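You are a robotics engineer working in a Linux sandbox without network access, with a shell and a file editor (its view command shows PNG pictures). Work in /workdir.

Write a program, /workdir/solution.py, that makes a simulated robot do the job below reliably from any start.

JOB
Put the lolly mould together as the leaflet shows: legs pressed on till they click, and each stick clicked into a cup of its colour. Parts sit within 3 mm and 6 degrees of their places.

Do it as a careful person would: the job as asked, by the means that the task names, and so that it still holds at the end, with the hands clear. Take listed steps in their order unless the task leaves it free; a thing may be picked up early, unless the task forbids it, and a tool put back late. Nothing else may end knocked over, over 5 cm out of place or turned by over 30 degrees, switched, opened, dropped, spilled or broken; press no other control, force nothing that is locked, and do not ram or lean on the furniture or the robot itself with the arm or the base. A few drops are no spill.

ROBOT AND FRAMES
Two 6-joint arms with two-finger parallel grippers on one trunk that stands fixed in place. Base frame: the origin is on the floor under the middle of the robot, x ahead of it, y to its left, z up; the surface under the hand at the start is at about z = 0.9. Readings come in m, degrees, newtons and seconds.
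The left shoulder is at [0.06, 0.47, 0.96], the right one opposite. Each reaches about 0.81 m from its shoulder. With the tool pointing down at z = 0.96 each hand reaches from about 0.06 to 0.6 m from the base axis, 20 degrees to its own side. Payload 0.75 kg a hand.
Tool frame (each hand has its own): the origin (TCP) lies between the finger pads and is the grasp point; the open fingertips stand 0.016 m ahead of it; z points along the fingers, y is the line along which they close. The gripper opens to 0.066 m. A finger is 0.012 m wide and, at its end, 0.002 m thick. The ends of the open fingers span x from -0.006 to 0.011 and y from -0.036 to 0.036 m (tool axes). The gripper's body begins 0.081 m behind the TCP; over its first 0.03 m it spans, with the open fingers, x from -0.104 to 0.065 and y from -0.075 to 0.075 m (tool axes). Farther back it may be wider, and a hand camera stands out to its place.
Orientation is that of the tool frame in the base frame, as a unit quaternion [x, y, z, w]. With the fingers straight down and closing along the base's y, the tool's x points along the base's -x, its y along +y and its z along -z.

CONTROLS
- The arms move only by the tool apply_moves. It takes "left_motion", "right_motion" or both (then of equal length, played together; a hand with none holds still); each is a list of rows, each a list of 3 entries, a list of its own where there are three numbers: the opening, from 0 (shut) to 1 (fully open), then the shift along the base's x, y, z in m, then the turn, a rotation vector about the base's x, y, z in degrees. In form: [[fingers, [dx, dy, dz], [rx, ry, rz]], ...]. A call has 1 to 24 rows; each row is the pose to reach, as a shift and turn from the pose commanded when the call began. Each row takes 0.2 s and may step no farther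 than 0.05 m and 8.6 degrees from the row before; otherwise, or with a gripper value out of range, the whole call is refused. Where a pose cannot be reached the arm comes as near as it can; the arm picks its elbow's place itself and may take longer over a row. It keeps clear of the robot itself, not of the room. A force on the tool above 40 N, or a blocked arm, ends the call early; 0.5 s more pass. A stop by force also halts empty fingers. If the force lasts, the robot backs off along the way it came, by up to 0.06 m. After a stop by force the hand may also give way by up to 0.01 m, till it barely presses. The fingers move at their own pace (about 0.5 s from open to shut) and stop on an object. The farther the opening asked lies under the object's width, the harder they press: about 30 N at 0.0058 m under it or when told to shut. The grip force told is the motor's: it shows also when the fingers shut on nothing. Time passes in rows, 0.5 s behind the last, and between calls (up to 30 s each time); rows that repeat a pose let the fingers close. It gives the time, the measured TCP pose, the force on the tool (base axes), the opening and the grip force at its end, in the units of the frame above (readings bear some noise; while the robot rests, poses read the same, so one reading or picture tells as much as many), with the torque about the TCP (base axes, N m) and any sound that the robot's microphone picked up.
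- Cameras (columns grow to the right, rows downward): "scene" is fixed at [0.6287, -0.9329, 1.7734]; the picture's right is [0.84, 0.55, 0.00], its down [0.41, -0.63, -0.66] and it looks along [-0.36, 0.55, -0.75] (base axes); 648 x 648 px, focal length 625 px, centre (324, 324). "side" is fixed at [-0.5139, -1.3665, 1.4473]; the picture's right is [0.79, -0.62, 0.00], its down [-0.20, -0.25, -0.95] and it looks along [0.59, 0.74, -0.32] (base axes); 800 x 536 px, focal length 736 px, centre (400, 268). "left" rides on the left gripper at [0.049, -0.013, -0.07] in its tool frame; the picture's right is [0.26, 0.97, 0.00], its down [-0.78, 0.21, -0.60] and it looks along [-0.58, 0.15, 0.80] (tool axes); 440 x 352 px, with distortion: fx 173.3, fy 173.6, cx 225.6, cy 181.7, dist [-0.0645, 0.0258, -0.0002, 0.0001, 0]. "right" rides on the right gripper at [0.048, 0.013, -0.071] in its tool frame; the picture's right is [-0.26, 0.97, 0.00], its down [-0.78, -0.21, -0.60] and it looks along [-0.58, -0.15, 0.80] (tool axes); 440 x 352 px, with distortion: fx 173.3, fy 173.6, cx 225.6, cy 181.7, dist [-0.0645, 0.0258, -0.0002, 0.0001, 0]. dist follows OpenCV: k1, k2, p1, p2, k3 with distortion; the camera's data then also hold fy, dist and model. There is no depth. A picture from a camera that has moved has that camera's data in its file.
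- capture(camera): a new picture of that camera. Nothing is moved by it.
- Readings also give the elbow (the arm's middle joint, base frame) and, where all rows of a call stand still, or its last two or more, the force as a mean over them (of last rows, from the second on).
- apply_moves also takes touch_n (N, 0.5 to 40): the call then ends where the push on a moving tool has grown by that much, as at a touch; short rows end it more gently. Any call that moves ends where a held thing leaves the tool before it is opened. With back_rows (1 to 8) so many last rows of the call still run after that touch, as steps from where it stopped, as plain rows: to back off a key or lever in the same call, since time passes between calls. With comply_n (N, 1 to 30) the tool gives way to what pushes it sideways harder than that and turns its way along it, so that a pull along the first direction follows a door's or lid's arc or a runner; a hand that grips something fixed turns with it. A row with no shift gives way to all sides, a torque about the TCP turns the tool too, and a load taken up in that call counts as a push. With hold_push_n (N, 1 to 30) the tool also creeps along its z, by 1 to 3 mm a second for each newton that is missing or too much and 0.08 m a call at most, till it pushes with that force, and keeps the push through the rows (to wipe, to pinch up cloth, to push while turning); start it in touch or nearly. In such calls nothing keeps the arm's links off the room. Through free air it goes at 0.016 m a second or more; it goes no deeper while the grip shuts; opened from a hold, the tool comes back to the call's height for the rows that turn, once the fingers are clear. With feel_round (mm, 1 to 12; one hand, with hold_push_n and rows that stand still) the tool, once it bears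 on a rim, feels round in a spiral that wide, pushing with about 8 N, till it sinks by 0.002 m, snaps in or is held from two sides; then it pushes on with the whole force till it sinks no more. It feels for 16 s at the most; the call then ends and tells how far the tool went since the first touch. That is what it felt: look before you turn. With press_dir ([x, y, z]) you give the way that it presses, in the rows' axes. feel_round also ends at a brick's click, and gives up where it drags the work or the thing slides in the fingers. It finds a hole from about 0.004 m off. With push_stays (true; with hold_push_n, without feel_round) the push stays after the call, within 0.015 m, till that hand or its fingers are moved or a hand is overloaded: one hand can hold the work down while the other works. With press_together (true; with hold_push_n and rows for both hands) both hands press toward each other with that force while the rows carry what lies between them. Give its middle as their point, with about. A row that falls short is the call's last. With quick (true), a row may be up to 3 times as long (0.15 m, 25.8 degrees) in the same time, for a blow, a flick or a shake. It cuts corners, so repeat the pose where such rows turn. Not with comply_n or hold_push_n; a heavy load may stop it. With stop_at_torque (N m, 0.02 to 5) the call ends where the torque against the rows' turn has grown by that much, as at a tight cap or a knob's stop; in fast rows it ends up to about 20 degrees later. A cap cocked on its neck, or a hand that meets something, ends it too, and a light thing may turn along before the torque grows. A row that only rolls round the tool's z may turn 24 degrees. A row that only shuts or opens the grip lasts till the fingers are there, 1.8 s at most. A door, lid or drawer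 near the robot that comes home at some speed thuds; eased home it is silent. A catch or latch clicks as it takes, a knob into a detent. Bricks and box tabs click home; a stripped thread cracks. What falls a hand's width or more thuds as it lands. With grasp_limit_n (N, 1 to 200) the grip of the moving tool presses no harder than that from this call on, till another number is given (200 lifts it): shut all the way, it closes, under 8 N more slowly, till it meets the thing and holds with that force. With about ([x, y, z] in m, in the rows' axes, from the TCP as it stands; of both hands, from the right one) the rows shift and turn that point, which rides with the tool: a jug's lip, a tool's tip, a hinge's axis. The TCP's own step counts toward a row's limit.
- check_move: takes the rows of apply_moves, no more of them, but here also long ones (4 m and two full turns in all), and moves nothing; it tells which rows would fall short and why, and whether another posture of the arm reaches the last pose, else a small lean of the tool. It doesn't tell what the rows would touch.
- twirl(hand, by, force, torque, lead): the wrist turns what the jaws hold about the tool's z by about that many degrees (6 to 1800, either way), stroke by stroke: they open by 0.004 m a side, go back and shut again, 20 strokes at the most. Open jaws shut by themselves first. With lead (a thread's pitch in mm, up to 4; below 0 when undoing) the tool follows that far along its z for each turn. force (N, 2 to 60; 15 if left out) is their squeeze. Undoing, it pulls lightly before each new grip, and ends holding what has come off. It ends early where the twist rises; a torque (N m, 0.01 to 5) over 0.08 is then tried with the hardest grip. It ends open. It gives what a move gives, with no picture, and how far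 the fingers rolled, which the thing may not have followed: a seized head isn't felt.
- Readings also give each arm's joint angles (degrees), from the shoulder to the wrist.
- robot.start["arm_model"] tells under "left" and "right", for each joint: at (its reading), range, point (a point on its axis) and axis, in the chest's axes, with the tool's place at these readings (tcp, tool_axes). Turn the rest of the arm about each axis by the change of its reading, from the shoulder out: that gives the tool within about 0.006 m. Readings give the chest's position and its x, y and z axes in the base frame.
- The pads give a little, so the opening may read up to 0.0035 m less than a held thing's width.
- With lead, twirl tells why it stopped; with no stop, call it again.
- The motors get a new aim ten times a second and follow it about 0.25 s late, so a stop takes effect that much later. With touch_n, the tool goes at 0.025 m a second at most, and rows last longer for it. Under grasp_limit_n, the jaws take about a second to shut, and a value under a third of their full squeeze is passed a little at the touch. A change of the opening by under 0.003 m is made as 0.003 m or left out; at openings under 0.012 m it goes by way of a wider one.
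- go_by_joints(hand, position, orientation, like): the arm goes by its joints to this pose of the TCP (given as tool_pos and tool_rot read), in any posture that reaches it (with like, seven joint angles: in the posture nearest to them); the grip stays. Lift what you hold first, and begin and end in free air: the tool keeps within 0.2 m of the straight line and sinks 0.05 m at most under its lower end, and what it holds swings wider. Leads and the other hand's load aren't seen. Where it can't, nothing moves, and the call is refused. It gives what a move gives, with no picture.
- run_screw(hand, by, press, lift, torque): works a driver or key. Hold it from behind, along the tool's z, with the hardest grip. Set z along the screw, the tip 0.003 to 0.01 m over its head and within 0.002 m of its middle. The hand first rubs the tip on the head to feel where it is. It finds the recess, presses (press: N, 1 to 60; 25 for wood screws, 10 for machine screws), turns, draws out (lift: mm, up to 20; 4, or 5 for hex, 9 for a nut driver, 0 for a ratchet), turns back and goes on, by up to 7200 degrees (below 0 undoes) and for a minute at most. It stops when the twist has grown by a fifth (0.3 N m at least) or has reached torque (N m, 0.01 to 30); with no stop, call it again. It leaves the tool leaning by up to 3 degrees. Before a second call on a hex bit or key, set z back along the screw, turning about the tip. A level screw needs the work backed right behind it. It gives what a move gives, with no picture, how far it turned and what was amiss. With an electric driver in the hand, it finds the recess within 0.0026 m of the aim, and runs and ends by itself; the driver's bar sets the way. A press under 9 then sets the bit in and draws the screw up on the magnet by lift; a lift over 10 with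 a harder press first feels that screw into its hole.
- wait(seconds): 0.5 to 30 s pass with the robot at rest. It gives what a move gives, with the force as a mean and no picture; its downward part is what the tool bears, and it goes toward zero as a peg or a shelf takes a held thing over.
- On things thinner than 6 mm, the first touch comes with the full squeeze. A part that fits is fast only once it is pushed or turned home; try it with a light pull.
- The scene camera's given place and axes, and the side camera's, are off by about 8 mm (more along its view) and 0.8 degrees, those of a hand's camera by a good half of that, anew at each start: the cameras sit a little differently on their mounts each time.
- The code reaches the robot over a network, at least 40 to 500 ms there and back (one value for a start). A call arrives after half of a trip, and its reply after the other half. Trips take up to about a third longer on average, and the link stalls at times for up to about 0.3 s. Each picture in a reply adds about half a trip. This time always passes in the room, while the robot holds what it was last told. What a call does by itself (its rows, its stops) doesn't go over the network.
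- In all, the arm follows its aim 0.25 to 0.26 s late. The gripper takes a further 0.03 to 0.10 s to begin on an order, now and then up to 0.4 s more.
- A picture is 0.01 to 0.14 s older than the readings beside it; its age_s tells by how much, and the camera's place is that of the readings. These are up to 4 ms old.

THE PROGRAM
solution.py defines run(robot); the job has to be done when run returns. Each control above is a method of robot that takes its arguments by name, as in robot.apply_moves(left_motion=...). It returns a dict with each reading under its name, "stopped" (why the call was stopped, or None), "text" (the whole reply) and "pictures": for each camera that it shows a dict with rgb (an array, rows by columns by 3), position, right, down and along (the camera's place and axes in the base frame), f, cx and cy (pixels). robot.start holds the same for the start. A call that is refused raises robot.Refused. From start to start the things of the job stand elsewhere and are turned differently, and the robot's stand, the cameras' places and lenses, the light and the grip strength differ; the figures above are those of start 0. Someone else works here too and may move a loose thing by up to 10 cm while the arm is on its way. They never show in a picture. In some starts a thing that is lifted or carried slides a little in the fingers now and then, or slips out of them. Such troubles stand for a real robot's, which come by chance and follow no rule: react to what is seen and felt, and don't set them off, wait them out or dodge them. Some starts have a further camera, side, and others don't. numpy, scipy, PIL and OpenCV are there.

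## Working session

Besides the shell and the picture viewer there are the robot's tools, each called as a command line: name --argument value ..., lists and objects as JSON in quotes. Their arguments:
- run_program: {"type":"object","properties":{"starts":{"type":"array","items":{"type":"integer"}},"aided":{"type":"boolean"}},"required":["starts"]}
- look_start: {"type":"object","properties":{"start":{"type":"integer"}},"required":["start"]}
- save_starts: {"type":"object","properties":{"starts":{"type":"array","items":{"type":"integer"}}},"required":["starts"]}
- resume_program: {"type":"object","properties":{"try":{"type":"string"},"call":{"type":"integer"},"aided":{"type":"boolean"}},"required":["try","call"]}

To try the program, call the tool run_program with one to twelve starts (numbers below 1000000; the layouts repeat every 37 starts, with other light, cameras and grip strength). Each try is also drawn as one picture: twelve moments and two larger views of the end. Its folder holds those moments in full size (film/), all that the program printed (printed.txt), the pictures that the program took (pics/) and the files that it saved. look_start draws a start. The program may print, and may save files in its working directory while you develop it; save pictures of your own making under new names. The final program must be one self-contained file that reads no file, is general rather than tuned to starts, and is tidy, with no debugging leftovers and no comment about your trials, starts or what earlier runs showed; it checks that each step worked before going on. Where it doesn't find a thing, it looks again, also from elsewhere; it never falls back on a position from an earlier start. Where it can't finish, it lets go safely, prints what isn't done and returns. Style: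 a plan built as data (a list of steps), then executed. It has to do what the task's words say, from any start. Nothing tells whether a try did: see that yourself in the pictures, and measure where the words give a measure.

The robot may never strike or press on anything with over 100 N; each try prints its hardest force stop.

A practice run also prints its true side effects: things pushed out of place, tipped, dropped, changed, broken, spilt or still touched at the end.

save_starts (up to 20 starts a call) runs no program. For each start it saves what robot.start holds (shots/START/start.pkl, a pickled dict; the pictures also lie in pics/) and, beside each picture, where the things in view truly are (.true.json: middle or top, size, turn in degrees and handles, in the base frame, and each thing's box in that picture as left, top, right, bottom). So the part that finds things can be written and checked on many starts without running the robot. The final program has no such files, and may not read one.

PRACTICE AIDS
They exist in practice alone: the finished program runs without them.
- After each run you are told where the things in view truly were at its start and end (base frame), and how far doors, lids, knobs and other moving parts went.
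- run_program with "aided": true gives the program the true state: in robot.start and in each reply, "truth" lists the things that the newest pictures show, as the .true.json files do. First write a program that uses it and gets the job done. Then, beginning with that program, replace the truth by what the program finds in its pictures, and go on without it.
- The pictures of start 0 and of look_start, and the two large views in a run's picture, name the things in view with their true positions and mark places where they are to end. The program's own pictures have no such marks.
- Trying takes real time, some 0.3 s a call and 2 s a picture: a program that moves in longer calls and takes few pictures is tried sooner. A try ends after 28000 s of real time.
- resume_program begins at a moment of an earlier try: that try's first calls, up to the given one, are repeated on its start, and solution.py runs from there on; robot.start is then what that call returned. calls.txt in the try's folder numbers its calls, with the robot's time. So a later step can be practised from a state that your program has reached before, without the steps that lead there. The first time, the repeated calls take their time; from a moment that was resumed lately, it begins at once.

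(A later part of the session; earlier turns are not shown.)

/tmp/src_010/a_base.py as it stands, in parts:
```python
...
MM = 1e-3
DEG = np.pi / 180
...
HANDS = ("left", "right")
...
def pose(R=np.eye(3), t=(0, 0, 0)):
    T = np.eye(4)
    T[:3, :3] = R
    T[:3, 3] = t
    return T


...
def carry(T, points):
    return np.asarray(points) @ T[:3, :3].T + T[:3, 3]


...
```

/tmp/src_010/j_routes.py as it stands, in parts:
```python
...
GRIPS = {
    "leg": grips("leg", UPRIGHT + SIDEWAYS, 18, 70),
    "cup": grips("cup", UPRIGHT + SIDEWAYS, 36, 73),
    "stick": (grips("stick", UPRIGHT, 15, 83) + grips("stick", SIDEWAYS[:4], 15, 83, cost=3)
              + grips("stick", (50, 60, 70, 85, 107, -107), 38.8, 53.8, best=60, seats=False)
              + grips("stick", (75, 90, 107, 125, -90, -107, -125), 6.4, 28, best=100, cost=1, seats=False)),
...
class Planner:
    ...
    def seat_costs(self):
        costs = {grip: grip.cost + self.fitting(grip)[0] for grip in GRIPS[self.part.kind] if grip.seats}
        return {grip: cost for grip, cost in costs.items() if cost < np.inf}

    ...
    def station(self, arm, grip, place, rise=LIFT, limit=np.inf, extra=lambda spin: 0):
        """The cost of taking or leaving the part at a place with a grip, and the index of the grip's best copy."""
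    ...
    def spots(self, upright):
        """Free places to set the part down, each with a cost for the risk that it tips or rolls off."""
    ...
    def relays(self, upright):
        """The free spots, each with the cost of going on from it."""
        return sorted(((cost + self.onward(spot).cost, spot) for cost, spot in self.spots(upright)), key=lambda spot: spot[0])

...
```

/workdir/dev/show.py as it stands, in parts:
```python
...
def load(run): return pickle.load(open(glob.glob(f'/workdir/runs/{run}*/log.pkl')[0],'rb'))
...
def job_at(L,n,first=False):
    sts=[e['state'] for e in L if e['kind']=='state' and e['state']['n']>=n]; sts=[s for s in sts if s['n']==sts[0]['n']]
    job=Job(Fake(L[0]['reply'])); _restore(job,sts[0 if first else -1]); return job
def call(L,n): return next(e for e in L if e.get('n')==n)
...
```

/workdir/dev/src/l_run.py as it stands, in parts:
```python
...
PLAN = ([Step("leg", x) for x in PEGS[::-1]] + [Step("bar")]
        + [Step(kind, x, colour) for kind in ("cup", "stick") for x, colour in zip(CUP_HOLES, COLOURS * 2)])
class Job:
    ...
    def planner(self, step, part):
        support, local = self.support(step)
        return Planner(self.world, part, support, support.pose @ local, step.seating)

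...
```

View /workdir/v/b.png

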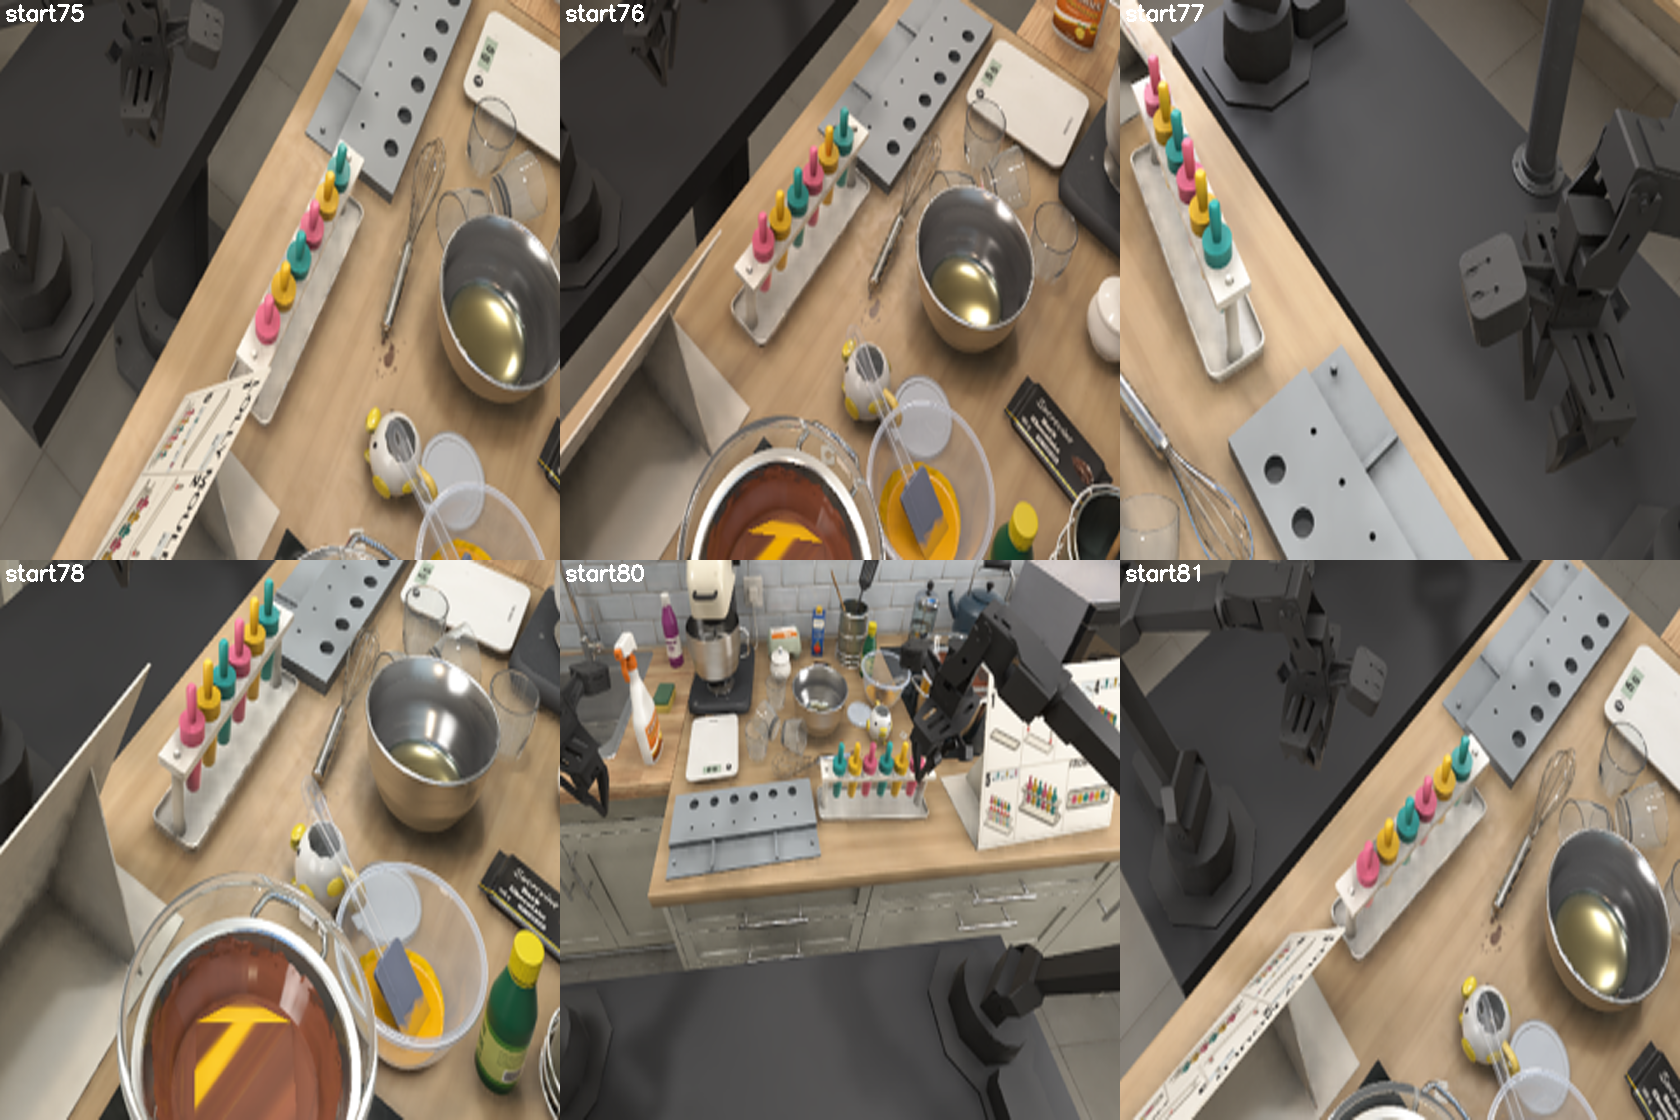

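View /workdir/v/a.png

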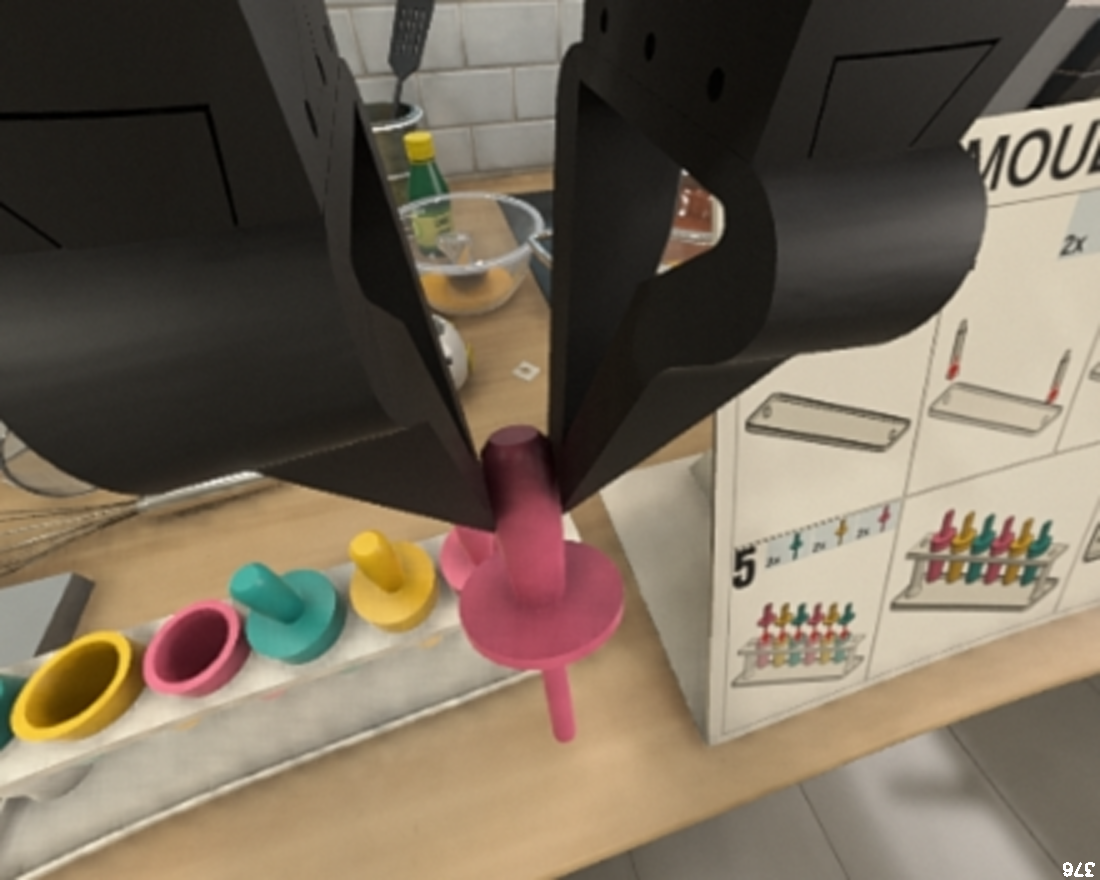

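```bash
cd /workdir/dev; python3 - <<'E'
from show import *
np.set_printoptions(precision=1,suppress=True,linewidth=200)
for run,ns in (('011_start75',(43,44,45,46,71,72,73)),('011_start76',(381,382,383,384)),('011_start81',(176,178,180))):
    L=load(run)
    for n in ns:
        e=call(L,n); p=call(L,n-1)['reply']
        for h in HANDS:
            rows=e['kw'].get(h+'_motion')
            if not rows: continue
            r=e['reply']; d=np.array(r[h+'_tool_pos'])-p[h+'_tool_pos']; dr=(Rotation.from_quat(r[h+'_tool_rot'])*Rotation.from_quat(p[h+'_tool_rot']).inv()).as_rotvec()/DEG
            print(run,n,h,len(rows),'asked',np.array(rows[-1][1])/MM,np.array(rows[-1][2]),'got',d/MM,dr,'q',r[h+'_joint angles'],'dt %.1f'%(r['time_s']-p['time_s']),'pos',np.array(r[h+'_tool_pos'])/MM)
            if run=='011_start75' and n==73: print(np.array([np.r_[np.array(x[1])/MM,x[2]] for x in rows]))
E
sed -n 108,150p ../runs/011_start75/trace.txt | cut -c1-180; sed -n 200,211p ../runs/011_start81/trace.txt | cut -c1-200
```

```text
011_start75 43 right 21 asked [-198.7   32.3  106.7] [ 10.6  21.8 104.4] got [-195.8   32.3  116.3] [ 13.2  22.2 103.9] q [33.7, -23.6, 0.0, 98.4, 0.6, 98.1, 4.1] dt 5.2 pos [ 265.6 -330.4 1139.6]
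011_start75 44 left 24 asked [  17.4 -428.8   55.1] [  0.6  -0.9 -44.2] got [  23.5 -430.3   50.4] [  0.4  -0.6 -44. ] q [57.5, 30.1, 0.0, 55.6, -1.3, 52.4, -3.0] dt 6.5 pos [ 404.5  -63.  1063.5]
011_start75 45 left 4 asked [0. 0. 0.] [-0. -0.  0.] got [-0.3 -0.2 -1.4] [0.2 0.1 0.1] q [57.4, 30.1, 0.0, 55.8, -1.2, 52.3, -3.0] dt 2.0 pos [ 404.2  -63.2 1062.1]
011_start75 46 left 4 asked [-31.6   0.7 -50. ] [-0.2  0.3  0.1] got [-29.2   2.9 -56.7] [0.4 0.3 0.5] q [60.3, 26.9, 0.0, 71.8, -4.9, 40.2, 2.6] dt 3.0 pos [ 375.   -60.3 1005.4]
011_start75 71 left 5 asked [ 1.7 -2.8 39.7] [-1.2 -1.5 -0.4] got [ 0.6  0.2 26.1] [ 0.2 -0.1  0.2] q [35.9, 3.7, 0.0, 106.9, -10.6, 61.4, 39.5] dt 1.9 pos [393.8 268.4 955.4]
011_start75 72 right 14 asked [-210.3 -206.5   95.3] [-22.4  15.5 -59.2] got [-206.5 -206.6  112.2] [-23.   13.6 -59.2] q [33.5, -23.5, 0.0, 98.4, 0.7, 98.1, 4.4] dt 3.7 pos [ 266.1 -330.4 1138.6]
011_start75 73 left 12 asked [  49.2 -113.4  102.9] [  0.9   0.9 -16.4] got [-8.3 -6.8 78.2] [-0.4 -0.6 -0.5] q [37.4, -0.7, 0.0, 96.7, -9.8, 75.1, 38.0] dt 2.7 pos [ 386.1  261.7 1034.7]
[[  -2.6   -2.1   15.6   -0.1   -0.2   -0.3]
 [  -5.3   -2.1   30.9   -0.1   -0.2   -0.2]
 [  -8.9   -1.6   47.5   -0.1   -0.2   -0.1]
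 [ -14.7   -0.3   68.9   -0.1   -0.2    0. ]
 [ -15.    -0.2   69.7   -0.1   -0.1    0. ]
 [   1.5  -22.3   73.1    0.7    0.8   -2.9]
 [  11.2  -37.    79.9    0.8    0.8   -4.9]
 [  21.7  -54.3   86.9    0.8    0.9   -7.4]
 [  33.1  -75.6   94.1    0.9    0.9  -10.5]
 [  44.6 -101.2  100.7    0.9    0.9  -14.4]
 [  49.2 -113.4  102.9    0.9    0.9  -16.4]
 [  49.2 -113.4  102.9    0.9    0.9  -16.4]]
011_start76 381 left 5 asked [-0.6 -1.5 32.7] [-0.5 -0.5 -0.2] got [ 0.4  0.4 29.5] [-0.  -0.4  0.1] q [57.0, 31.8, 0.0, 81.2, -66.3, 90.7, 116.6] dt 1.6 pos [459.2 191.4 993.5]
011_start76 382 left 24 asked [   4.9 -118.4   62.7] [  8.8  31.3 -89. ] got [   5.6 -119.6   56.9] [  5.8  34.6 -88.1] q [44.9, 17.5, 0.0, 76.2, -1.4, 48.9, -2.8] dt 6.4 pos [ 464.8   71.8 1050.4]
011_start76 383 left 4 asked [0. 0. 0.] [ 0.  0. -0.] got [0.2 0.3 0.9] [ 0.2 -0.2  0.1] q [44.9, 17.4, 0.0, 76.1, -1.6, 48.9, -2.8] dt 1.5 pos [ 465.    72.1 1051.3]
011_start76 384 left 6 asked [ 13.7 -19.7 -21. ] [ -7.6 -15.3 -15.6] got [ 12.6 -21.3 -18.6] [ -8.4 -14.8 -16.2] q [41.9, 16.8, 0.0, 88.4, 24.2, 23.6, -42.6] dt 4.0 pos [ 477.6   50.8 1032.7]
011_start81 176 left 12 asked [  -0.2 -183.2  -12.8] [ 0.2  4.5 -0.5] got [   2.  -184.5   -2.5] [-0.4  3.2 -0.4] q [49.6, 15.4, 0.0, 81.0, -1.3, 59.7, 6.4] dt 3.2 pos [ 397.3   79.1 1017.1]
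  78   168    watch l kit 0.89/203/0.6 stand 0.90/30/1.7 err [ 2.4  0.8 -1.4] [-3.1 -2.6 -0.6] 
  78   168    missing ['bar'] []
  78   168    search ['bar'] bar (array([-10.8,   0.2]), array([-0., -0.,  1.]))
  78   168 FETCH bar at 0 mm real 384
  78   168  take left bar lean 12 w 14 [396.7 188.6 913.4]
  81   184    watch l bar 1.00/261/0.6 kit 1.00/39/1.6 err [-2.1 -0.9 -1.3] [ 2.8  2.6 -2.3] 
  82   187    glide l miss [0.9 0.  2.4] [-0.  -0.2 -0.2] F [ 9.4 -8.6  0.2]
  83   188    grip l gap 9.9 F [ 5.9 -5.6  0. ]
  84   190    glide l miss [-1.3 -0.2  0.4] [-0.4  0.1 -0.5] F [-0.2  0.  -4.1]
  84   190  hand over
  87   200    watch l kit 0.96/160/0.5 bar 0.93/216/0.3 err [ 2.5  0.1 -2. ] [-3.9 -0.4 -0.7]  held [-0.2 -0.3 -0.2] [-0.3  0.   2.5]
  89   205    watch r kit 0.88/113/1.0 bar 0.97/354/2.3 err [ 1.6 -0.2 -0.1] [-3.2 -1.9  1.6] 
  90   207    glide r miss [ 0.6  1.4 -1.3] [0.  0.1 0.3] F [ -8.  -11.6  -5.2]
  91   209    grip r gap 47.4 F [-3.1 -5.9 -0.1]
  92   211    grip l gap 27.9 F [ 2.9 -1.9 -0.1]
  93   213    glide l miss [0.9 1.2 0.9] [-0.  -0.   0.6] F [-8.2  7.7 -6.1]
  94   216 SEAT bar at 0 mm
  97   224    watch r stand 0.91/43/0.5 kit 0.00/7/0.0! bar 0.85/482/0.8 err [0.9 1.6 0.2] [ 2.1 -2.9  2.9]  held [-0.1  2.5  0.1] [ 1.7 -0.1 -0.8]
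  98   224    watch l stand 0.72/189/0.7 kit 1.00/12/0.2 bar 0.97/223/0.9 err [ 0.9 -0.9 -3.4] [-5.2  6.4 -0.6] 
  98   224    off 1.2 up 53.7 tilt 1.8 [-0.5 -0.6 49.2]
  99   228    glide r miss [-0.3  1.6 -1.3] [0.1 0.3 0.1] F [ 0.4 -0.3  1.5]
 100   228    watch r stand 0.96/28/0.1 bar 0.84/482/0.7 err [0.6 1.4 0.2] [ 3.2 -3.   2.4]  held [-0.   2.6  0. ] [ 1.7 -0.1 -0.8]
 101   228    watch l stand 0.72/166/1.4 kit 0.00/10/0.0! bar 0.97/225/0.6 err [ 0.9 -0.8 -3.5] [-5.2  6.7 -0.6] 
 101   228    off 1.8 up 19.4 tilt 0.4 [-0.3  1.6 19.3]
 102   232    glide r miss [ 0.3 -0.   0.5] [ 0.  -0.3 -0. ] F [8.4 1.8 0.1]
 102   232    off 0.4 up 21.6 tilt 0.3 [ 0.4 -0.  21.5]
 103   234    glide r miss [ 0.9  0.6 -0.5] [0.1 0.  0. ] F [1.5 0.1 4.6]
 104   234    watch r stand 0.94/32/0.3 kit 0.00/6/0.0! bar 0.87/469/0.2 err [0.5 1.5 0.2] [ 3.5 -3.1  2.8]  held [0.  2.6 0.1] [ 1.7 -0.1 -0.9]
 105   234    watch l stand 0.62/155/0.5! kit 0.00/10/0.0! bar 1.00/209/0.8 err [ 0.9 -0.8 -3.5] [-5.   6.6 -0.4] 
 105   234    off 1.5 up -0.1 tilt 0.1 [ 1.1  0.5 -0.2]
 105   234   PUSHED bar True
 106   238    grip r gap 62.4 F [-2.3 -1.1 -1.1]
 107   240    glide r miss [0.1 0.4 2.3] [ 0.3 -0.2  0. ] F [-0.8  0.5 -4.2]
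 109   244    watch r bar 0.96/387/0.7 stand 0.96/70/0.9 kit 0.92/48/0.8 err [0.6 1.6 0.1] [ 3.2 -3.9  2.3] 
 109   244    off 2.1 up -0.2 tilt 0.5 [ 0.9  0.3 -0.3]
 109   244 FETCH pink cup at -110 mm real 558
 109   244  take left pink cup lean 22 w 36 [518.8 151.8 903.6]
 111   250    watch l kit 0.77/95/0.9 stand 0.93/14/1.1 cup 0.90/66/2.3 err [ 1.6 -1.4 -2.8] [-4.3  2.5 -1.6] 
 112   253    glide l miss [0.2 1.3 1.7] [-0.1 -0.   0.3] F [0.7 0.1 2.8]
 113   255    grip l gap 36.3 F [-2.3  2.8  3.2]
 114   257    glide l miss [ 0.4 -0.2  0.4] [-0.  -0.1  0.2] F [ 1.  -0.4 -3.7]
 114   257  set down [401.6  28.  905.6]
 116   262    watch l kit 0.94/98/0.4 bar 1.00/80/1.9 stand 0.83/36/1.4 cup 0.91/88/1.0 err [ 1.7 -1.3 -2.8] [-4.2  3.1 -1.3]  held [-1.4  0.2  0.6] [ 0.2 -0.5  2. ]
 167   344    glide r miss [ 0.7 -0.  -0.5] [ 0.   0.1 -0.2] F [ 0.   1.5 -3.3]
 168   344    watch r bar 0.85/144/1.3 stand 0.99/71/0.6 kit 1.00/15/0.3 cup 0.95/40/1.2 err [ 1.8  1.6 -2.3] [ 5.4 -1.2  2.9] 
 168   344    off 0.8 up 1.4 tilt 0.5 [-0.8 -0.2  1.4]
 168   344 FETCH pink cup at 22 mm real 911
 168   344  take left pink cup lean 22 w 36 [400.  259.3 903.8]
 170   350    watch l kit 0.80/92/0.7 cup 0.95/68/2.4 err [-0.1  2.   1.4] [-1.3 -1.6  2.5] 
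 172   352    watch l kit 0.84/96/0.8 cup 0.95/68/0.9 err [-0.1  2.1  1.5] [-1.8 -1.3  2.5] 
 173   355    glide l miss [0.3 0.1 0.1] [ 0.  -0.1 -0. ] F [0.6 0.6 3. ]
 174   357    grip l gap 36.4 F [-0.8  1.7  3.5]
 175   358    glide l miss [-0.9  0.4 -0.2] [-0.1 -0.3 -0.1] F [ 0.7  1.1 -3.7]
 175   358  set down [400.5  79.1 903.5]
 177   362    watch l kit 0.96/83/0.5 stand 0.80/65/2.1 cup 0.86/97/1.7 err [-0.6  1.6  1.5] [-1.3  1.1  3.4]  held [ 1.9  1.5 -0.8] [ 0.4 -0.6  0.6]Traceback (most recent call last):
  File "<stdin>", line 10, in <module>
KeyError: 'left_tool_pos'
```

```bash
cd /workdir/runs; grep -l "left the tool" */trace.txt; grep -n -B9 "REPLY.*left the tool" 007_start5/trace.txt | cut -c1-170; echo; grep -h -A6 "take left bar" 0{08,09,10,11}*/trace.txt | grep -E "take|grip l|held" | cut -c1-170 | sed 's/watch.*held/held/'; cd ../dev; python3 - <<'E'
from show import *
L=load('011_start75')
for n in (70,71,73,74): print(call(L,n)['reply']['text'][:900]); print()
E
```

```text
007_start5/trace.txt
011_start75/trace.txt
71-  50   126    grip r gap 31.5 F [-1.5 -1.2 -0.7]
72-  51   128    glide r miss [ 0.2  0.1 -0.3] [0.3 0.1 0.1] F [4.7 7.5 0.3]
73-  51   128 FETCH bar at 0 mm real 290
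74-  51   128  take left bar lean -0 w 14 [355.  269.6 914.4]
75-  53   132    watch l bar 0.94/286/0.6 kit 0.83/102/1.4 err [-1.1 -0.9  1.7] [-0.3  0.   0.1] 
76-  54   134    glide l miss [-0.2  0.3 -1.8] [0.2 0.3 0.4] F [-0.1  0.1  2.5]
77-  55   136    grip l gap 10.8 F [ 2.4 -0.3  5.7]
78-  56   138    glide l miss [-0.6  0.  -1.2] [ 0.   0.3 -0. ] F [ 1.5 -0.2 -4.5]
79-  56   138  hand over
80:  58   144    REPLY stopped in row 4 (left hand): the held thing left the tool; the commanded pose is now the measured one ['stopped in row 4 (left hand): the held thi
--
115-  84   209 FETCH bar at 0 mm real 462
116-  84   209 !! FAILED no bar could be taken
117-  85   211    grip r gap 47.5 F [ 1.6  2.9 -0.2]
118-  85   211 FETCH bar at 0 mm real 467
119-  85   211 !! FAILED no bar could be taken
120-  86   213    grip r gap 47.5 F [ 2.2  2.9 -0.7]
121-  86   213 FETCH bar at 0 mm real 472
122-  86   213 !! FAILED no bar could be taken
123-  87   216    grip r gap 47.5 F [ 2.   1.9 -0.5]
124:  88   222    REPLY stopped in row 24 (right hand): the held thing left the tool; the commanded pose is now the measured one ['stopped in row 24 (right hand): the hel

  50   126  take left bar lean -0 w 14 [355.7 269.9 914.4]
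  54   135    grip l gap 10.1 F [-0.2 -0.3  4.3]
  58   145    held [-0.2 -0.6  0.1] [-1.   0.1 -1.3]
  51   128  take left bar lean -0 w 14 [289.6  74.4 914.3]
  56   140    grip l gap 9.9 F [ 1.9 -2.9 -0.2]
  59   132  take left bar lean 12 w 14 [386.7 231.  914.2]
  63   140    grip l gap 10.2 F [ 0.2 -0.9  5.4]
  67   149    held [ 0.1 -0.9 -0.1] [-0.1  0.1 -1.2]
  53   139  take left bar lean 12 w 14 [409.7 171.6 914.1]
  57   147    grip l gap 10.1 F [ 0.  -1.4  5.4]
  60   153    held [-0.  -0.8  0. ] [-0.1  0.1 -1.6]
  54   133  take left bar lean -0 w 14 [355.9 120.1 914.1]
  58   142    grip l gap 10.5 F [ 0.9 -1.1  7.3]
  61   147    held [-0.5  0.3  0.3] [ 0.2  0.1 -0.8]
  59   138  take left bar lean -0 w 14 [305.3 224.7 914.3]
  63   146    grip l gap 9.9 F [-1.9  1.6  3.2]
  67   155    held [-0.1 -0.3  0.1] [-0.2  0.1 -0.9]
  52   118  take left bar lean -0 w 14 [360.3 170.4 914.1]
  56   126    grip l gap 10.8 F [ 1.5 -1.2  5.7]
  60   134    held [-0.4 -0.2 -0.2] [-0.9  0.2 -1. ]
  76   164  take left bar lean -0 w 14 [358.3 115.6 914.1]
  81   174    grip l gap 9.9 F [ 4.4 -3.2 -0.8]
  56   130  take left bar lean -0 w 14 [292.5 127.9 914.2]
  60   140    grip l gap 9.9 F [-0.5  1.7  5.5]
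  70   160  take left bar lean -0 w 14 [294.1 127.7 914.5]
  74   175    grip l gap 10.0 F [ 2.1 -3.3  5.2]
  78   185    held [0.1 0.3 0.2] [ 0.   0.1 -0.4]
  66   144  take left bar lean 12 w 14 [396.4 177.8 913.9]
  70   153    grip l gap 10.2 F [-0.6 -2.2  5. ]
  73   161    REPLY stopped in row 6 (left hand): the held thing left the tool; the commanded pose is now the measured one ['stopped in row 6 (left hand): the held thing 
  78   168  take left bar lean 12 w 14 [396.7 188.6 913.4]
  83   188    grip l gap 9.9 F [ 5.9 -5.6  0. ]
  87   200    held [-0.2 -0.3 -0.2] [-0.3  0.   2.5]
  57   118  take left bar lean 12 w 14 [405.  171.7 914.1]
  62   126    grip l gap 10.3 F [ 4.  -4.9 -0.3]
  58   116  take left bar lean -0 w 14 [290.3 230.6 914.2]
  62   124    grip l gap 10.0 F [0.6 1.2 5.2]
  66   132    held [-0.9  0.6 -0.2] [-0.3  0.   1.8]
  51   125  take left bar lean -0 w 14 [305.7 172.2 914.1]
  55   134    grip l gap 9.9 F [-0.5 -0.2  6.4]
  59   144    held [-0.3 -0.1  0.1] [-0.1  0.1 -0.6]
  76   159  take left bar lean -0 w 14 [348.4  63.8 914.3]
  80   167    grip l gap 10.6 F [0.5 0.3 4.1]
  83   171    held [ 0.1 -0.2 -0.2] [-0.8  0.1 -2. ]
  62   126  take left bar lean -0 w 14 [279.  227.7 914.3]
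  66   134    grip l gap 9.9 F [-1.7  1.1  2.6]
  70   143    held [-0.2 -0.1  0.2] [-0.   0.  -0.7]
time_s: 152.6
left_tool_pos: [0.3932, 0.2682, 0.9293]
left_tool_rot: [0.008, 0.994, 0.022, 0.106]
left_wrist_force: [-0.6, -2.2, 5.0]
left_mean force: [0.36, -1.97, 4.18]
left_ft_torque: [0.02, 0.23, 0.09]
left_finger_gap: 0.0102
left_gripper_force: 26.9
left_joint angles: [35.8, 5.5, 0.0, 109.8, -10.9, 56.7, 40.2]
left_elbow: [0.132, 0.4181, 1.2529]
right_tool_pos: [0.4724, -0.1237, 1.0258]
right_tool_rot: [-0.677, 0.681, 0.204, 0.19]
right_wrist_force: [0.7, 0.4, -2.6]
right_mean force: [1.32, 1.19, -2.74]
right_ft_torque: [0.09, -0.11, 0.01]
right_finger_gap: 0.0315
right_gripper_force: 0.1
right_joint angles: [29.9, 24.8, 0.0, 67.6, 29.6, 73.2, -64.9]
right_elbow: [0.2158, -0.3799, 1.207]
left joints allow a turn about the tool's z of: [210.0, -130.0]
chest position: [-0.0002, -0.0, 0.9601]
chest axes: [[1.0, 0.0, 0.0001], [0.0, 1.0, 0.0001], [-0.0001, -0.0001, 1.0]]

time_s: 154.5
left_tool_pos: [0.3938, 0.2684, 0.9554]
left_tool_rot: [0.006, 0.994, 0.024, 0.107]
left_wrist_force: [1.1, -0.9, -4.9]
left_ft_torque: [0.02, -0.14, 0.05]
left_finger_gap: 0.0102
left_gripper_force: 26.8
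left_joint angles: [35.9, 3.7, 0.0, 106.9, -10.6, 61.4, 39.5]
left_elbow: [0.1241, 0.4239, 1.256]
right_tool_pos: [0.4726, -0.1238, 1.0264]
right_tool_rot: [-0.677, 0.681, 0.204, 0.191]
right_wrist_force: [1.3, 1.6, -3.0]
right_ft_torque: [0.08, -0.03, 0.0]
right_finger_gap: 0.0315
right_gripper_force: 0.1
right_joint angles: [29.9, 24.8, 0.0, 67.6, 29.6, 73.2, -64.9]
right_elbow: [0.2158, -0.3799, 1.207]
left joints allow a turn about the tool's z of: [210.0, -130.0]
chest position: [-0.0001, 0.0001, 0.9601]
chest axes: [[1.0, 0.0, 0.0], [0.0, 1.0, 0.0], [0.0, 0.0, 1.0]]

time_s: 160.9
left_tool_pos: [0.3861, 0.2617, 1.0347]
left_tool_rot: [0.01, 0.993, 0.019, 0.113]
left_wrist_force: [0.8, -0.3, 0.3]
left_ft_torque: [-0.05, 0.04, -0.01]
left_finger_gap: 0.0
left_gripper_force: 19.4
left_joint angles: [37.4, -0.7, 0.0, 96.7, -9.8, 75.1, 38.0]
left_elbow: [0.105, 0.4361, 1.261]
right_tool_pos: [0.2657, -0.3305, 1.1384]
right_tool_rot: [-0.251, 0.966, 0.025, 0.056]
right_wrist_force: [1.4, 0.2, 0.9]
right_ft_torque: [0.02, 0.01, 0.02]
right_finger_gap: 0.0315
right_gripper_force: 0.2
right_joint angles: [33.6, -23.6, 0.0, 98.5, 0.7, 98.2, 4.4]
right_elbow: [0.0059, -0.506, 1.259]
left joints allow a turn about the tool's z of: [210.0, -130.0]
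chest position: [-0.0001, 0.0001, 0.9601]
chest axes: [[1.0, 0.0, 0.0], [0.0, 1.0, 0.0], [0.0, 0.0, 1.0]]
stopped in row 6 (left hand): the held thing left the tool; the commanded pose is now the measured one

time_s: 162.6
left_tool_pos: [0.386, 0.2617, 1.0346]
left_tool_rot: [0.01, 0.993, 0.019, 0.113]
left_wrist_force: [0.7, -0.8, 0.6]
left_mean force: [0.83, -0.51, 0.69]
left_ft_torque: [-0.03, 0.04, 0.0]
left_finger_gap: 0.0
left_gripper_force: 19.8
left_joint angles: [37.4, -0.7, 0.0, 96.7, -9.8, 75.1, 38.0]
left_elbow: [0.105, 0.4361, 1.261]
right_tool_pos: [0.2657, -0.3305, 1.1384]
right_tool_rot: [-0.251, 0.966, 0.025, 0.056]
right_wrist_force: [-0.3, 0.0, 0.4]
right_mean force: [0.72, 0.25, 0.46]
right_ft_torque: [0.06, 0.01, 0.06]
right_finger_gap: 0.0315
right_gripper_force: 0.1
right_joint angles: [33.6, -23.6, 0.0, 98.5, 0.7, 98.2, 4.4]
right_elbow: [0.0059, -0.506, 1.259]
left joints allow a turn about the tool's z of: [210.0, -130.0]
chest position: [-0.0001, 0.0001, 0.9601]
chest axes: [[1.0, 0.0, 0.0], [0.0, 1.0, 0.0], [0.0, 0.0, 1.0]]
```

```bash
cd /workdir/runs; sed -n 136,150p 011_start80/trace.txt | cut -c1-200; grep -n "search \[" 011_start80/trace.txt | cut -c1-150; cd ../dev; python3 - <<'E'
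from show import *
np.set_printoptions(precision=1,suppress=True,linewidth=200)
L=load('011_start80'); job=job_at(L,200); W=job.world
step=[s for s in PLAN if (s.kind,s.x)==('cup',66)][0]
for p in W.parts:
    if p not in W.seated: print(p,p.known,carry(p.pose,p.middle)/MM,p.pose[:3,2])
part=[p for p in W.parts if p not in W.seated and p.kind=='cup' and p.colour=='yellow'][0]
P=job.planner(step,part); print({round(float(np.degrees(np.arctan2(-g.tool[2,0],-g.tool[2,2])))):round(c,1) for g,c in P.seat_costs.items()})
for g in GRIPS['cup']: print(round(float(np.degrees(np.arctan2(-g.tool[2,0],-g.tool[2,2])))),[P.station(a,g,part.pose) for a in W.arms])
print(P.spots(True)[:3],[c for c,_ in P.relays(True)])
E
```

```text
 102   208   PUSHED bar True
 103   210    grip r gap 62.3 F [0.7 0.2 1.3]
 104   212    glide r miss [-0.4  0.   1.3] [ 0.1 -0.1  0.1] F [-1.   1.2 -4.1]
 106   217    watch r bar 0.95/398/0.7 stand 0.91/76/0.9 kit 0.68/59/0.9 err [-0.4  3.3 -4.7] [12.   2.9  1.8] 
 106   217    off 2.1 up 0.2 tilt 0.5 [ 1.1 -0.3 -0.2]
 106   217 FETCH pink cup at -110 mm real 504
 106   217  take right pink cup lean 42 w 36 [470.9  37.6 904. ]
 108   225    watch r kit 0.85/117/1.0 cup 0.79/57/1.0 err [ 1.9 -1.2 -6.2] [-4.6 -4.4  0.7] 
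 109   228    glide r miss [ 0.1 -0.1  3.1] [ 0.2 -0.7 -0. ] F [-6.7 -7.7 -0.1]
 110   229    glide r miss [1.2 1.7 2.4] [ 0.3 -0.2  0.3] F [-7.1 -9.8  0.5]
 111   230    glide r miss [1.4 0.5 2.7] [ 0.1 -0.4  0.2] F [5.9 7.1 3.3]
 112   232    grip r gap 36.7 F [5.4 9.2 4.6]
 113   234    glide r miss [-0.9 -1.  -5.6] [-0.2  0.8 -0.5] F [-1.2 -0.5 -5.5]
 113   234 SEAT pink cup at -110 mm
 115   240    watch r bar 0.96/190/1.3 stand 0.83/23/2.1 cup 0.82/96/3.1 err [ 2.4  0.  -7.2] [ 2.5 -6.7 -0.8]  held [-0.1 -4.5  0.1] [ 6.4  0.1 -5.9]
3:   2     2    search ['bar'] bar 
7:   4     8    search ['stand'] stand (array([398.3,  66.1]), array([-0., -0.,  1.]))
14:   8    18    search ['yellow cup'] None 
18:  10    21    search ['yellow cup'] None 
22:  13    29    search ['pink stick'] pink stick (array([323.6, -39.4]), array([-0.1,  0.9, -0.4]))
23:  13    29    search ['yellow cup'] None 
33:  19    39    search ['yellow cup'] None 
37:  21    42    search ['yellow cup'] None 
44:  26    52    search ['yellow cup'] None 
51:  30    59    search ['yellow cup'] yellow cup (array([277.8, -21.7]), array([ 0.6, -0.8,  0.1]))
267: 202   421    search ['yellow cup'] yellow cup (array([256.2, -37.3]), array([0., 0., 1.]))
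pink stick True [404.3 216.9 951.5] [-0. -0.  1.]
yellow stick True [406.4 156.9 951.4] [ 0. -0.  1.]
teal stick True [408.6  96.7 951.3] [ 0. -0.  1.]
pink stick True [ 318.9 -259.6  919.9] [-0.1  0.9 -0.4]
yellow stick True [414.2 -83.  951. ] [ 0. -0.  1.]
teal stick True [410.4  36.7 951.2] [ 0. -0.  1.]
teal cup True [464.4 218.9 943. ] [ 0. -0.  1.]
yellow cup True [ 335.3 -213.2  914.5] [ 0.6 -0.8  0.1]
{10: np.float64(4.2), 22: np.float64(3.6), 32: np.float64(3.6), 42: np.float64(4.3), 50: np.float64(5.5), 57: np.float64(7.1), -68: np.float64(11.0), -58: np.float64(9.4), 66: np.float64(8.8)}
10 [(inf, None), (inf, None)]
22 [(inf, None), (inf, None)]
32 [(inf, None), (inf, None)]
42 [(inf, None), (inf, None)]
50 [(inf, None), (inf, None)]
57 [(inf, None), (inf, None)]
-68 [(inf, None), (inf, None)]
-58 [(inf, None), (inf, None)]
66 [(inf, None), (inf, None)]
74 [(inf, None), (inf, None)]
90 [(inf, None), (inf, None)]
-90 [(inf, None), (inf, None)]
[(0.0, array([[ 0. ,  1. ,  0. ,  0.5],
       [-1. ,  0. , -0. , -0. ],
       [-0. , -0. ,  1. ,  0.9],
       [ 0. ,  0. ,  0. ,  1. ]])), (np.float64(0.31036320018128777), array([[ 0. ,  1. ,  0. ,  0.5],
       [-1. ,  0. , -0. , -0.1],
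       [-0. , -0. ,  1. ,  0.9],
       [ 0. ,  0. ,  0. ,  1. ]])), (1, array([[ 0. ,  1. ,  0. ,  0.4],
       [-1. ,  0. , -0. , -0. ],
       [-0. , -0. ,  1. ,  0.9],
       [ 0. ,  0. ,  0. ,  1. ]]))] [np.float64(3.704852968247144), np.float64(3.880462841027211), np.float64(4.572974026521768), np.float64(4.576329052617602), np.float64(4.690700329773407), np.float64(4.815617386390746), np.float64(5.820222489396483), np.float64(6.042857198826685), np.float64(6.82134682479016), np.float64(7.028179764426788), np.float64(7.17595334506343), np.float64(7.343884729569782)]
```

```bash
cd /workdir/dev; sed -n 1,56p ../runs/011_start80/trace.txt | cut -c1-190; python3 show.py 011_start80 8 10 13 19 21 30 s=1.3 c=3
```

```text
   0     0  inspect left [370. 170. 900.]
   2     2    watch l  err [0. 0. 0.] [0. 0. 0.] 
   2     2    search ['bar'] bar 
   2     2    missing ['leg', 'pink stick', 'pink cup', 'yellow cup', 'teal cup'] [('t', array([109., 129.]))]
   2     2  inspect right [ 411.9 -333.2  900. ]
   4     8    watch r kit 1.00/32/2.3 err [ 2.4 -0.1 -2.4] [ 1.8 -1.9  1. ] 
   4     8    search ['stand'] stand (array([398.3,  66.1]), array([-0., -0.,  1.]))
   4     8    missing ['leg', 'pink stick', 'pink cup', 'yellow cup', 'teal cup'] [('t', array([109., 129.])), ('y', array([490., 241.]))]
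   4     8  inspect left [477.  -32.7 930. ]
   6    15    watch l kit 0.75/185/2.8 stand 0.95/81/2.1 err [ 5.6 -0.2 -1.5] [ 3.2 -9.1 -7.5] 
   6    15    missing ['leg', 'pink stick', 'yellow cup'] [('t', array([109., 129.])), ('y', array([490., 241.]))]
   6    15  inspect right [ 595.4 -414.3  929.7]
   8    18    watch r  err [ 2.4 -0.1 -3.5] [ 0.6 -4.8  1.5] 
   8    18    search ['yellow cup'] None 
   8    18    missing ['leg', 'pink stick', 'yellow cup'] [('t', array([109., 129.])), ('y', array([490., 241.])), ('y', array([484., 253.]))]
   8    18  inspect left [415.3  12.  929.9]
  10    21    watch l kit 0.92/232/1.2 bar 0.99/174/2.1 stand 0.86/70/1.4 err [ 5.4 -0.5 -1.9] [  2.4 -10.2  -6.6] 
  10    21    search ['yellow cup'] None 
  10    21    missing ['pink stick', 'yellow cup'] [('t', array([109., 129.])), ('y', array([490., 241.])), ('y', array([484., 253.])), ('y', array([261., -31.]))]
  10    21  inspect right [ 319.1 -192.1  929.7]
  13    29    watch r stand 0.97/130/2.1 bar 1.00/110/1.7 kit 0.96/53/1.5 err [ 2.3 -2.4 -4. ] [-7.1 -1.3  1.4] 
  13    29    search ['pink stick'] pink stick (array([323.6, -39.4]), array([-0.1,  0.9, -0.4]))
  13    29    search ['yellow cup'] None 
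  13    29    missing ['yellow cup'] [('t', array([109., 129.])), ('y', array([490., 241.])), ('y', array([484., 253.])), ('y', array([261., -31.])), ('y', array([263., -27.]))]
  13    29  inspect left [414. 160. 930.]
  15    34    watch l kit 0.89/185/0.9 bar 1.00/104/1.5 err [ 5.5 -0.1 -0. ] [ 0.  -9.9 -2.3] 
  15    34    missing ['yellow cup'] [('t', array([109., 129.])), ('y', array([490., 241.])), ('y', array([484., 253.])), ('y', array([261., -31.])), ('y', array([263., -27.]))]
  15    34  inspect left [537.2  53.  929.8]
  17    37    watch l kit 0.82/97/1.2 stand 0.00/10/0.0! err [ 5.1 -0.8 -2.2] [ -3.7 -10.7  -4.3] 
  17    37    missing ['yellow cup'] [('t', array([109., 129.])), ('y', array([490., 241.])), ('y', array([484., 253.])), ('y', array([261., -31.])), ('y', array([263., -27.]))]
  17    37  inspect right [ 375.8 -252.   929.6]
  19    39    watch r stand 0.96/163/1.2 kit 0.98/43/1.1 bar 1.00/20/2.1 err [ 2.8 -2.1 -4.2] [-5.7 -5.   1. ] 
  19    39    search ['yellow cup'] None 
  19    39    missing ['yellow cup'] [('t', array([109., 129.])), ('y', array([490., 241.])), ('y', array([484., 253.])), ('y', array([261., -31.])), ('y', array([263., -27.])), ('y', array(
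  19    39  inspect right [ 520.4 -368.   929.4]
  21    42    watch r stand 0.96/85/0.8 err [ 3.1 -0.9 -3.7] [-3.2 -7.4  2. ] 
  21    42    search ['yellow cup'] None 
  21    42    missing ['yellow cup'] [('t', array([109., 129.])), ('y', array([490., 241.])), ('y', array([484., 253.])), ('y', array([261., -31.])), ('y', array([263., -27.])), ('y', array(
  21    42  inspect right [ 485.1 -179.   929.6]
  24    49    watch r stand 0.96/111/0.7 kit 0.98/45/1.2 err [ 2.4 -1.7 -4.6] [-7.4 -4.1  1. ] 
  24    49    missing ['yellow cup'] [('t', array([109., 129.])), ('y', array([490., 241.])), ('y', array([484., 253.])), ('y', array([261., -31.])), ('y', array([263., -27.])), ('y', array(
  24    49  inspect right [ 382.3 -412.7  929.5]
  26    52    watch r stand 0.96/178/0.9 err [ 3.3 -0.5 -4.5] [-3.9 -7.6  1.5] 
  26    52    search ['yellow cup'] None 
  26    52    missing ['yellow cup'] [('t', array([109., 129.])), ('y', array([490., 241.])), ('y', array([484., 253.])), ('y', array([261., -31.])), ('y', array([263., -27.])), ('y', array(
  26    52  inspect left [315.2 125.3 930. ]
  28    56    watch l bar 1.00/306/1.0 kit 0.96/167/0.7 err [ 5.4  1.  -0.3] [  3.3 -10.7  -2.5] 
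  28    56    missing ['yellow cup'] [('t', array([109., 129.])), ('y', array([490., 241.])), ('y', array([484., 253.])), ('y', array([261., -31.])), ('y', array([263., -27.])), ('y', array(
  28    56  inspect left [321.  -54.8 929.8]
  30    59    watch l bar 1.00/238/1.4 kit 0.99/183/1.1 stand 1.00/17/0.7 err [ 5.1  0.1 -2.3] [  0.2 -12.8  -4.2] 
  30    59    search ['yellow cup'] yellow cup (array([277.8, -21.7]), array([ 0.6, -0.8,  0.1]))
  30    59    missing [] [('t', array([109., 129.])), ('y', array([490., 241.])), ('y', array([484., 253.])), ('y', array([261., -31.])), ('y', array([263., -27.])), ('y', array([249., -33.]
  30    59 FETCH leg at 146 mm real 126
  30    59  take right leg lean 32 w 18 [ 350.3 -125.5  905.7]
  33    68    watch r bar 1.00/135/1.5 stand 0.91/77/1.3 kit 0.85/34/0.3 leg 0.85/78/1.9 err [ 2.4 -0.5 -6.8] [-0.6 -4.1  1.8] 
  34    71    glide r miss [-0.7 -1.7 -1.8] [-0.4 -0.1  0.3] F [-4.7 -6.8 -2.4]
```

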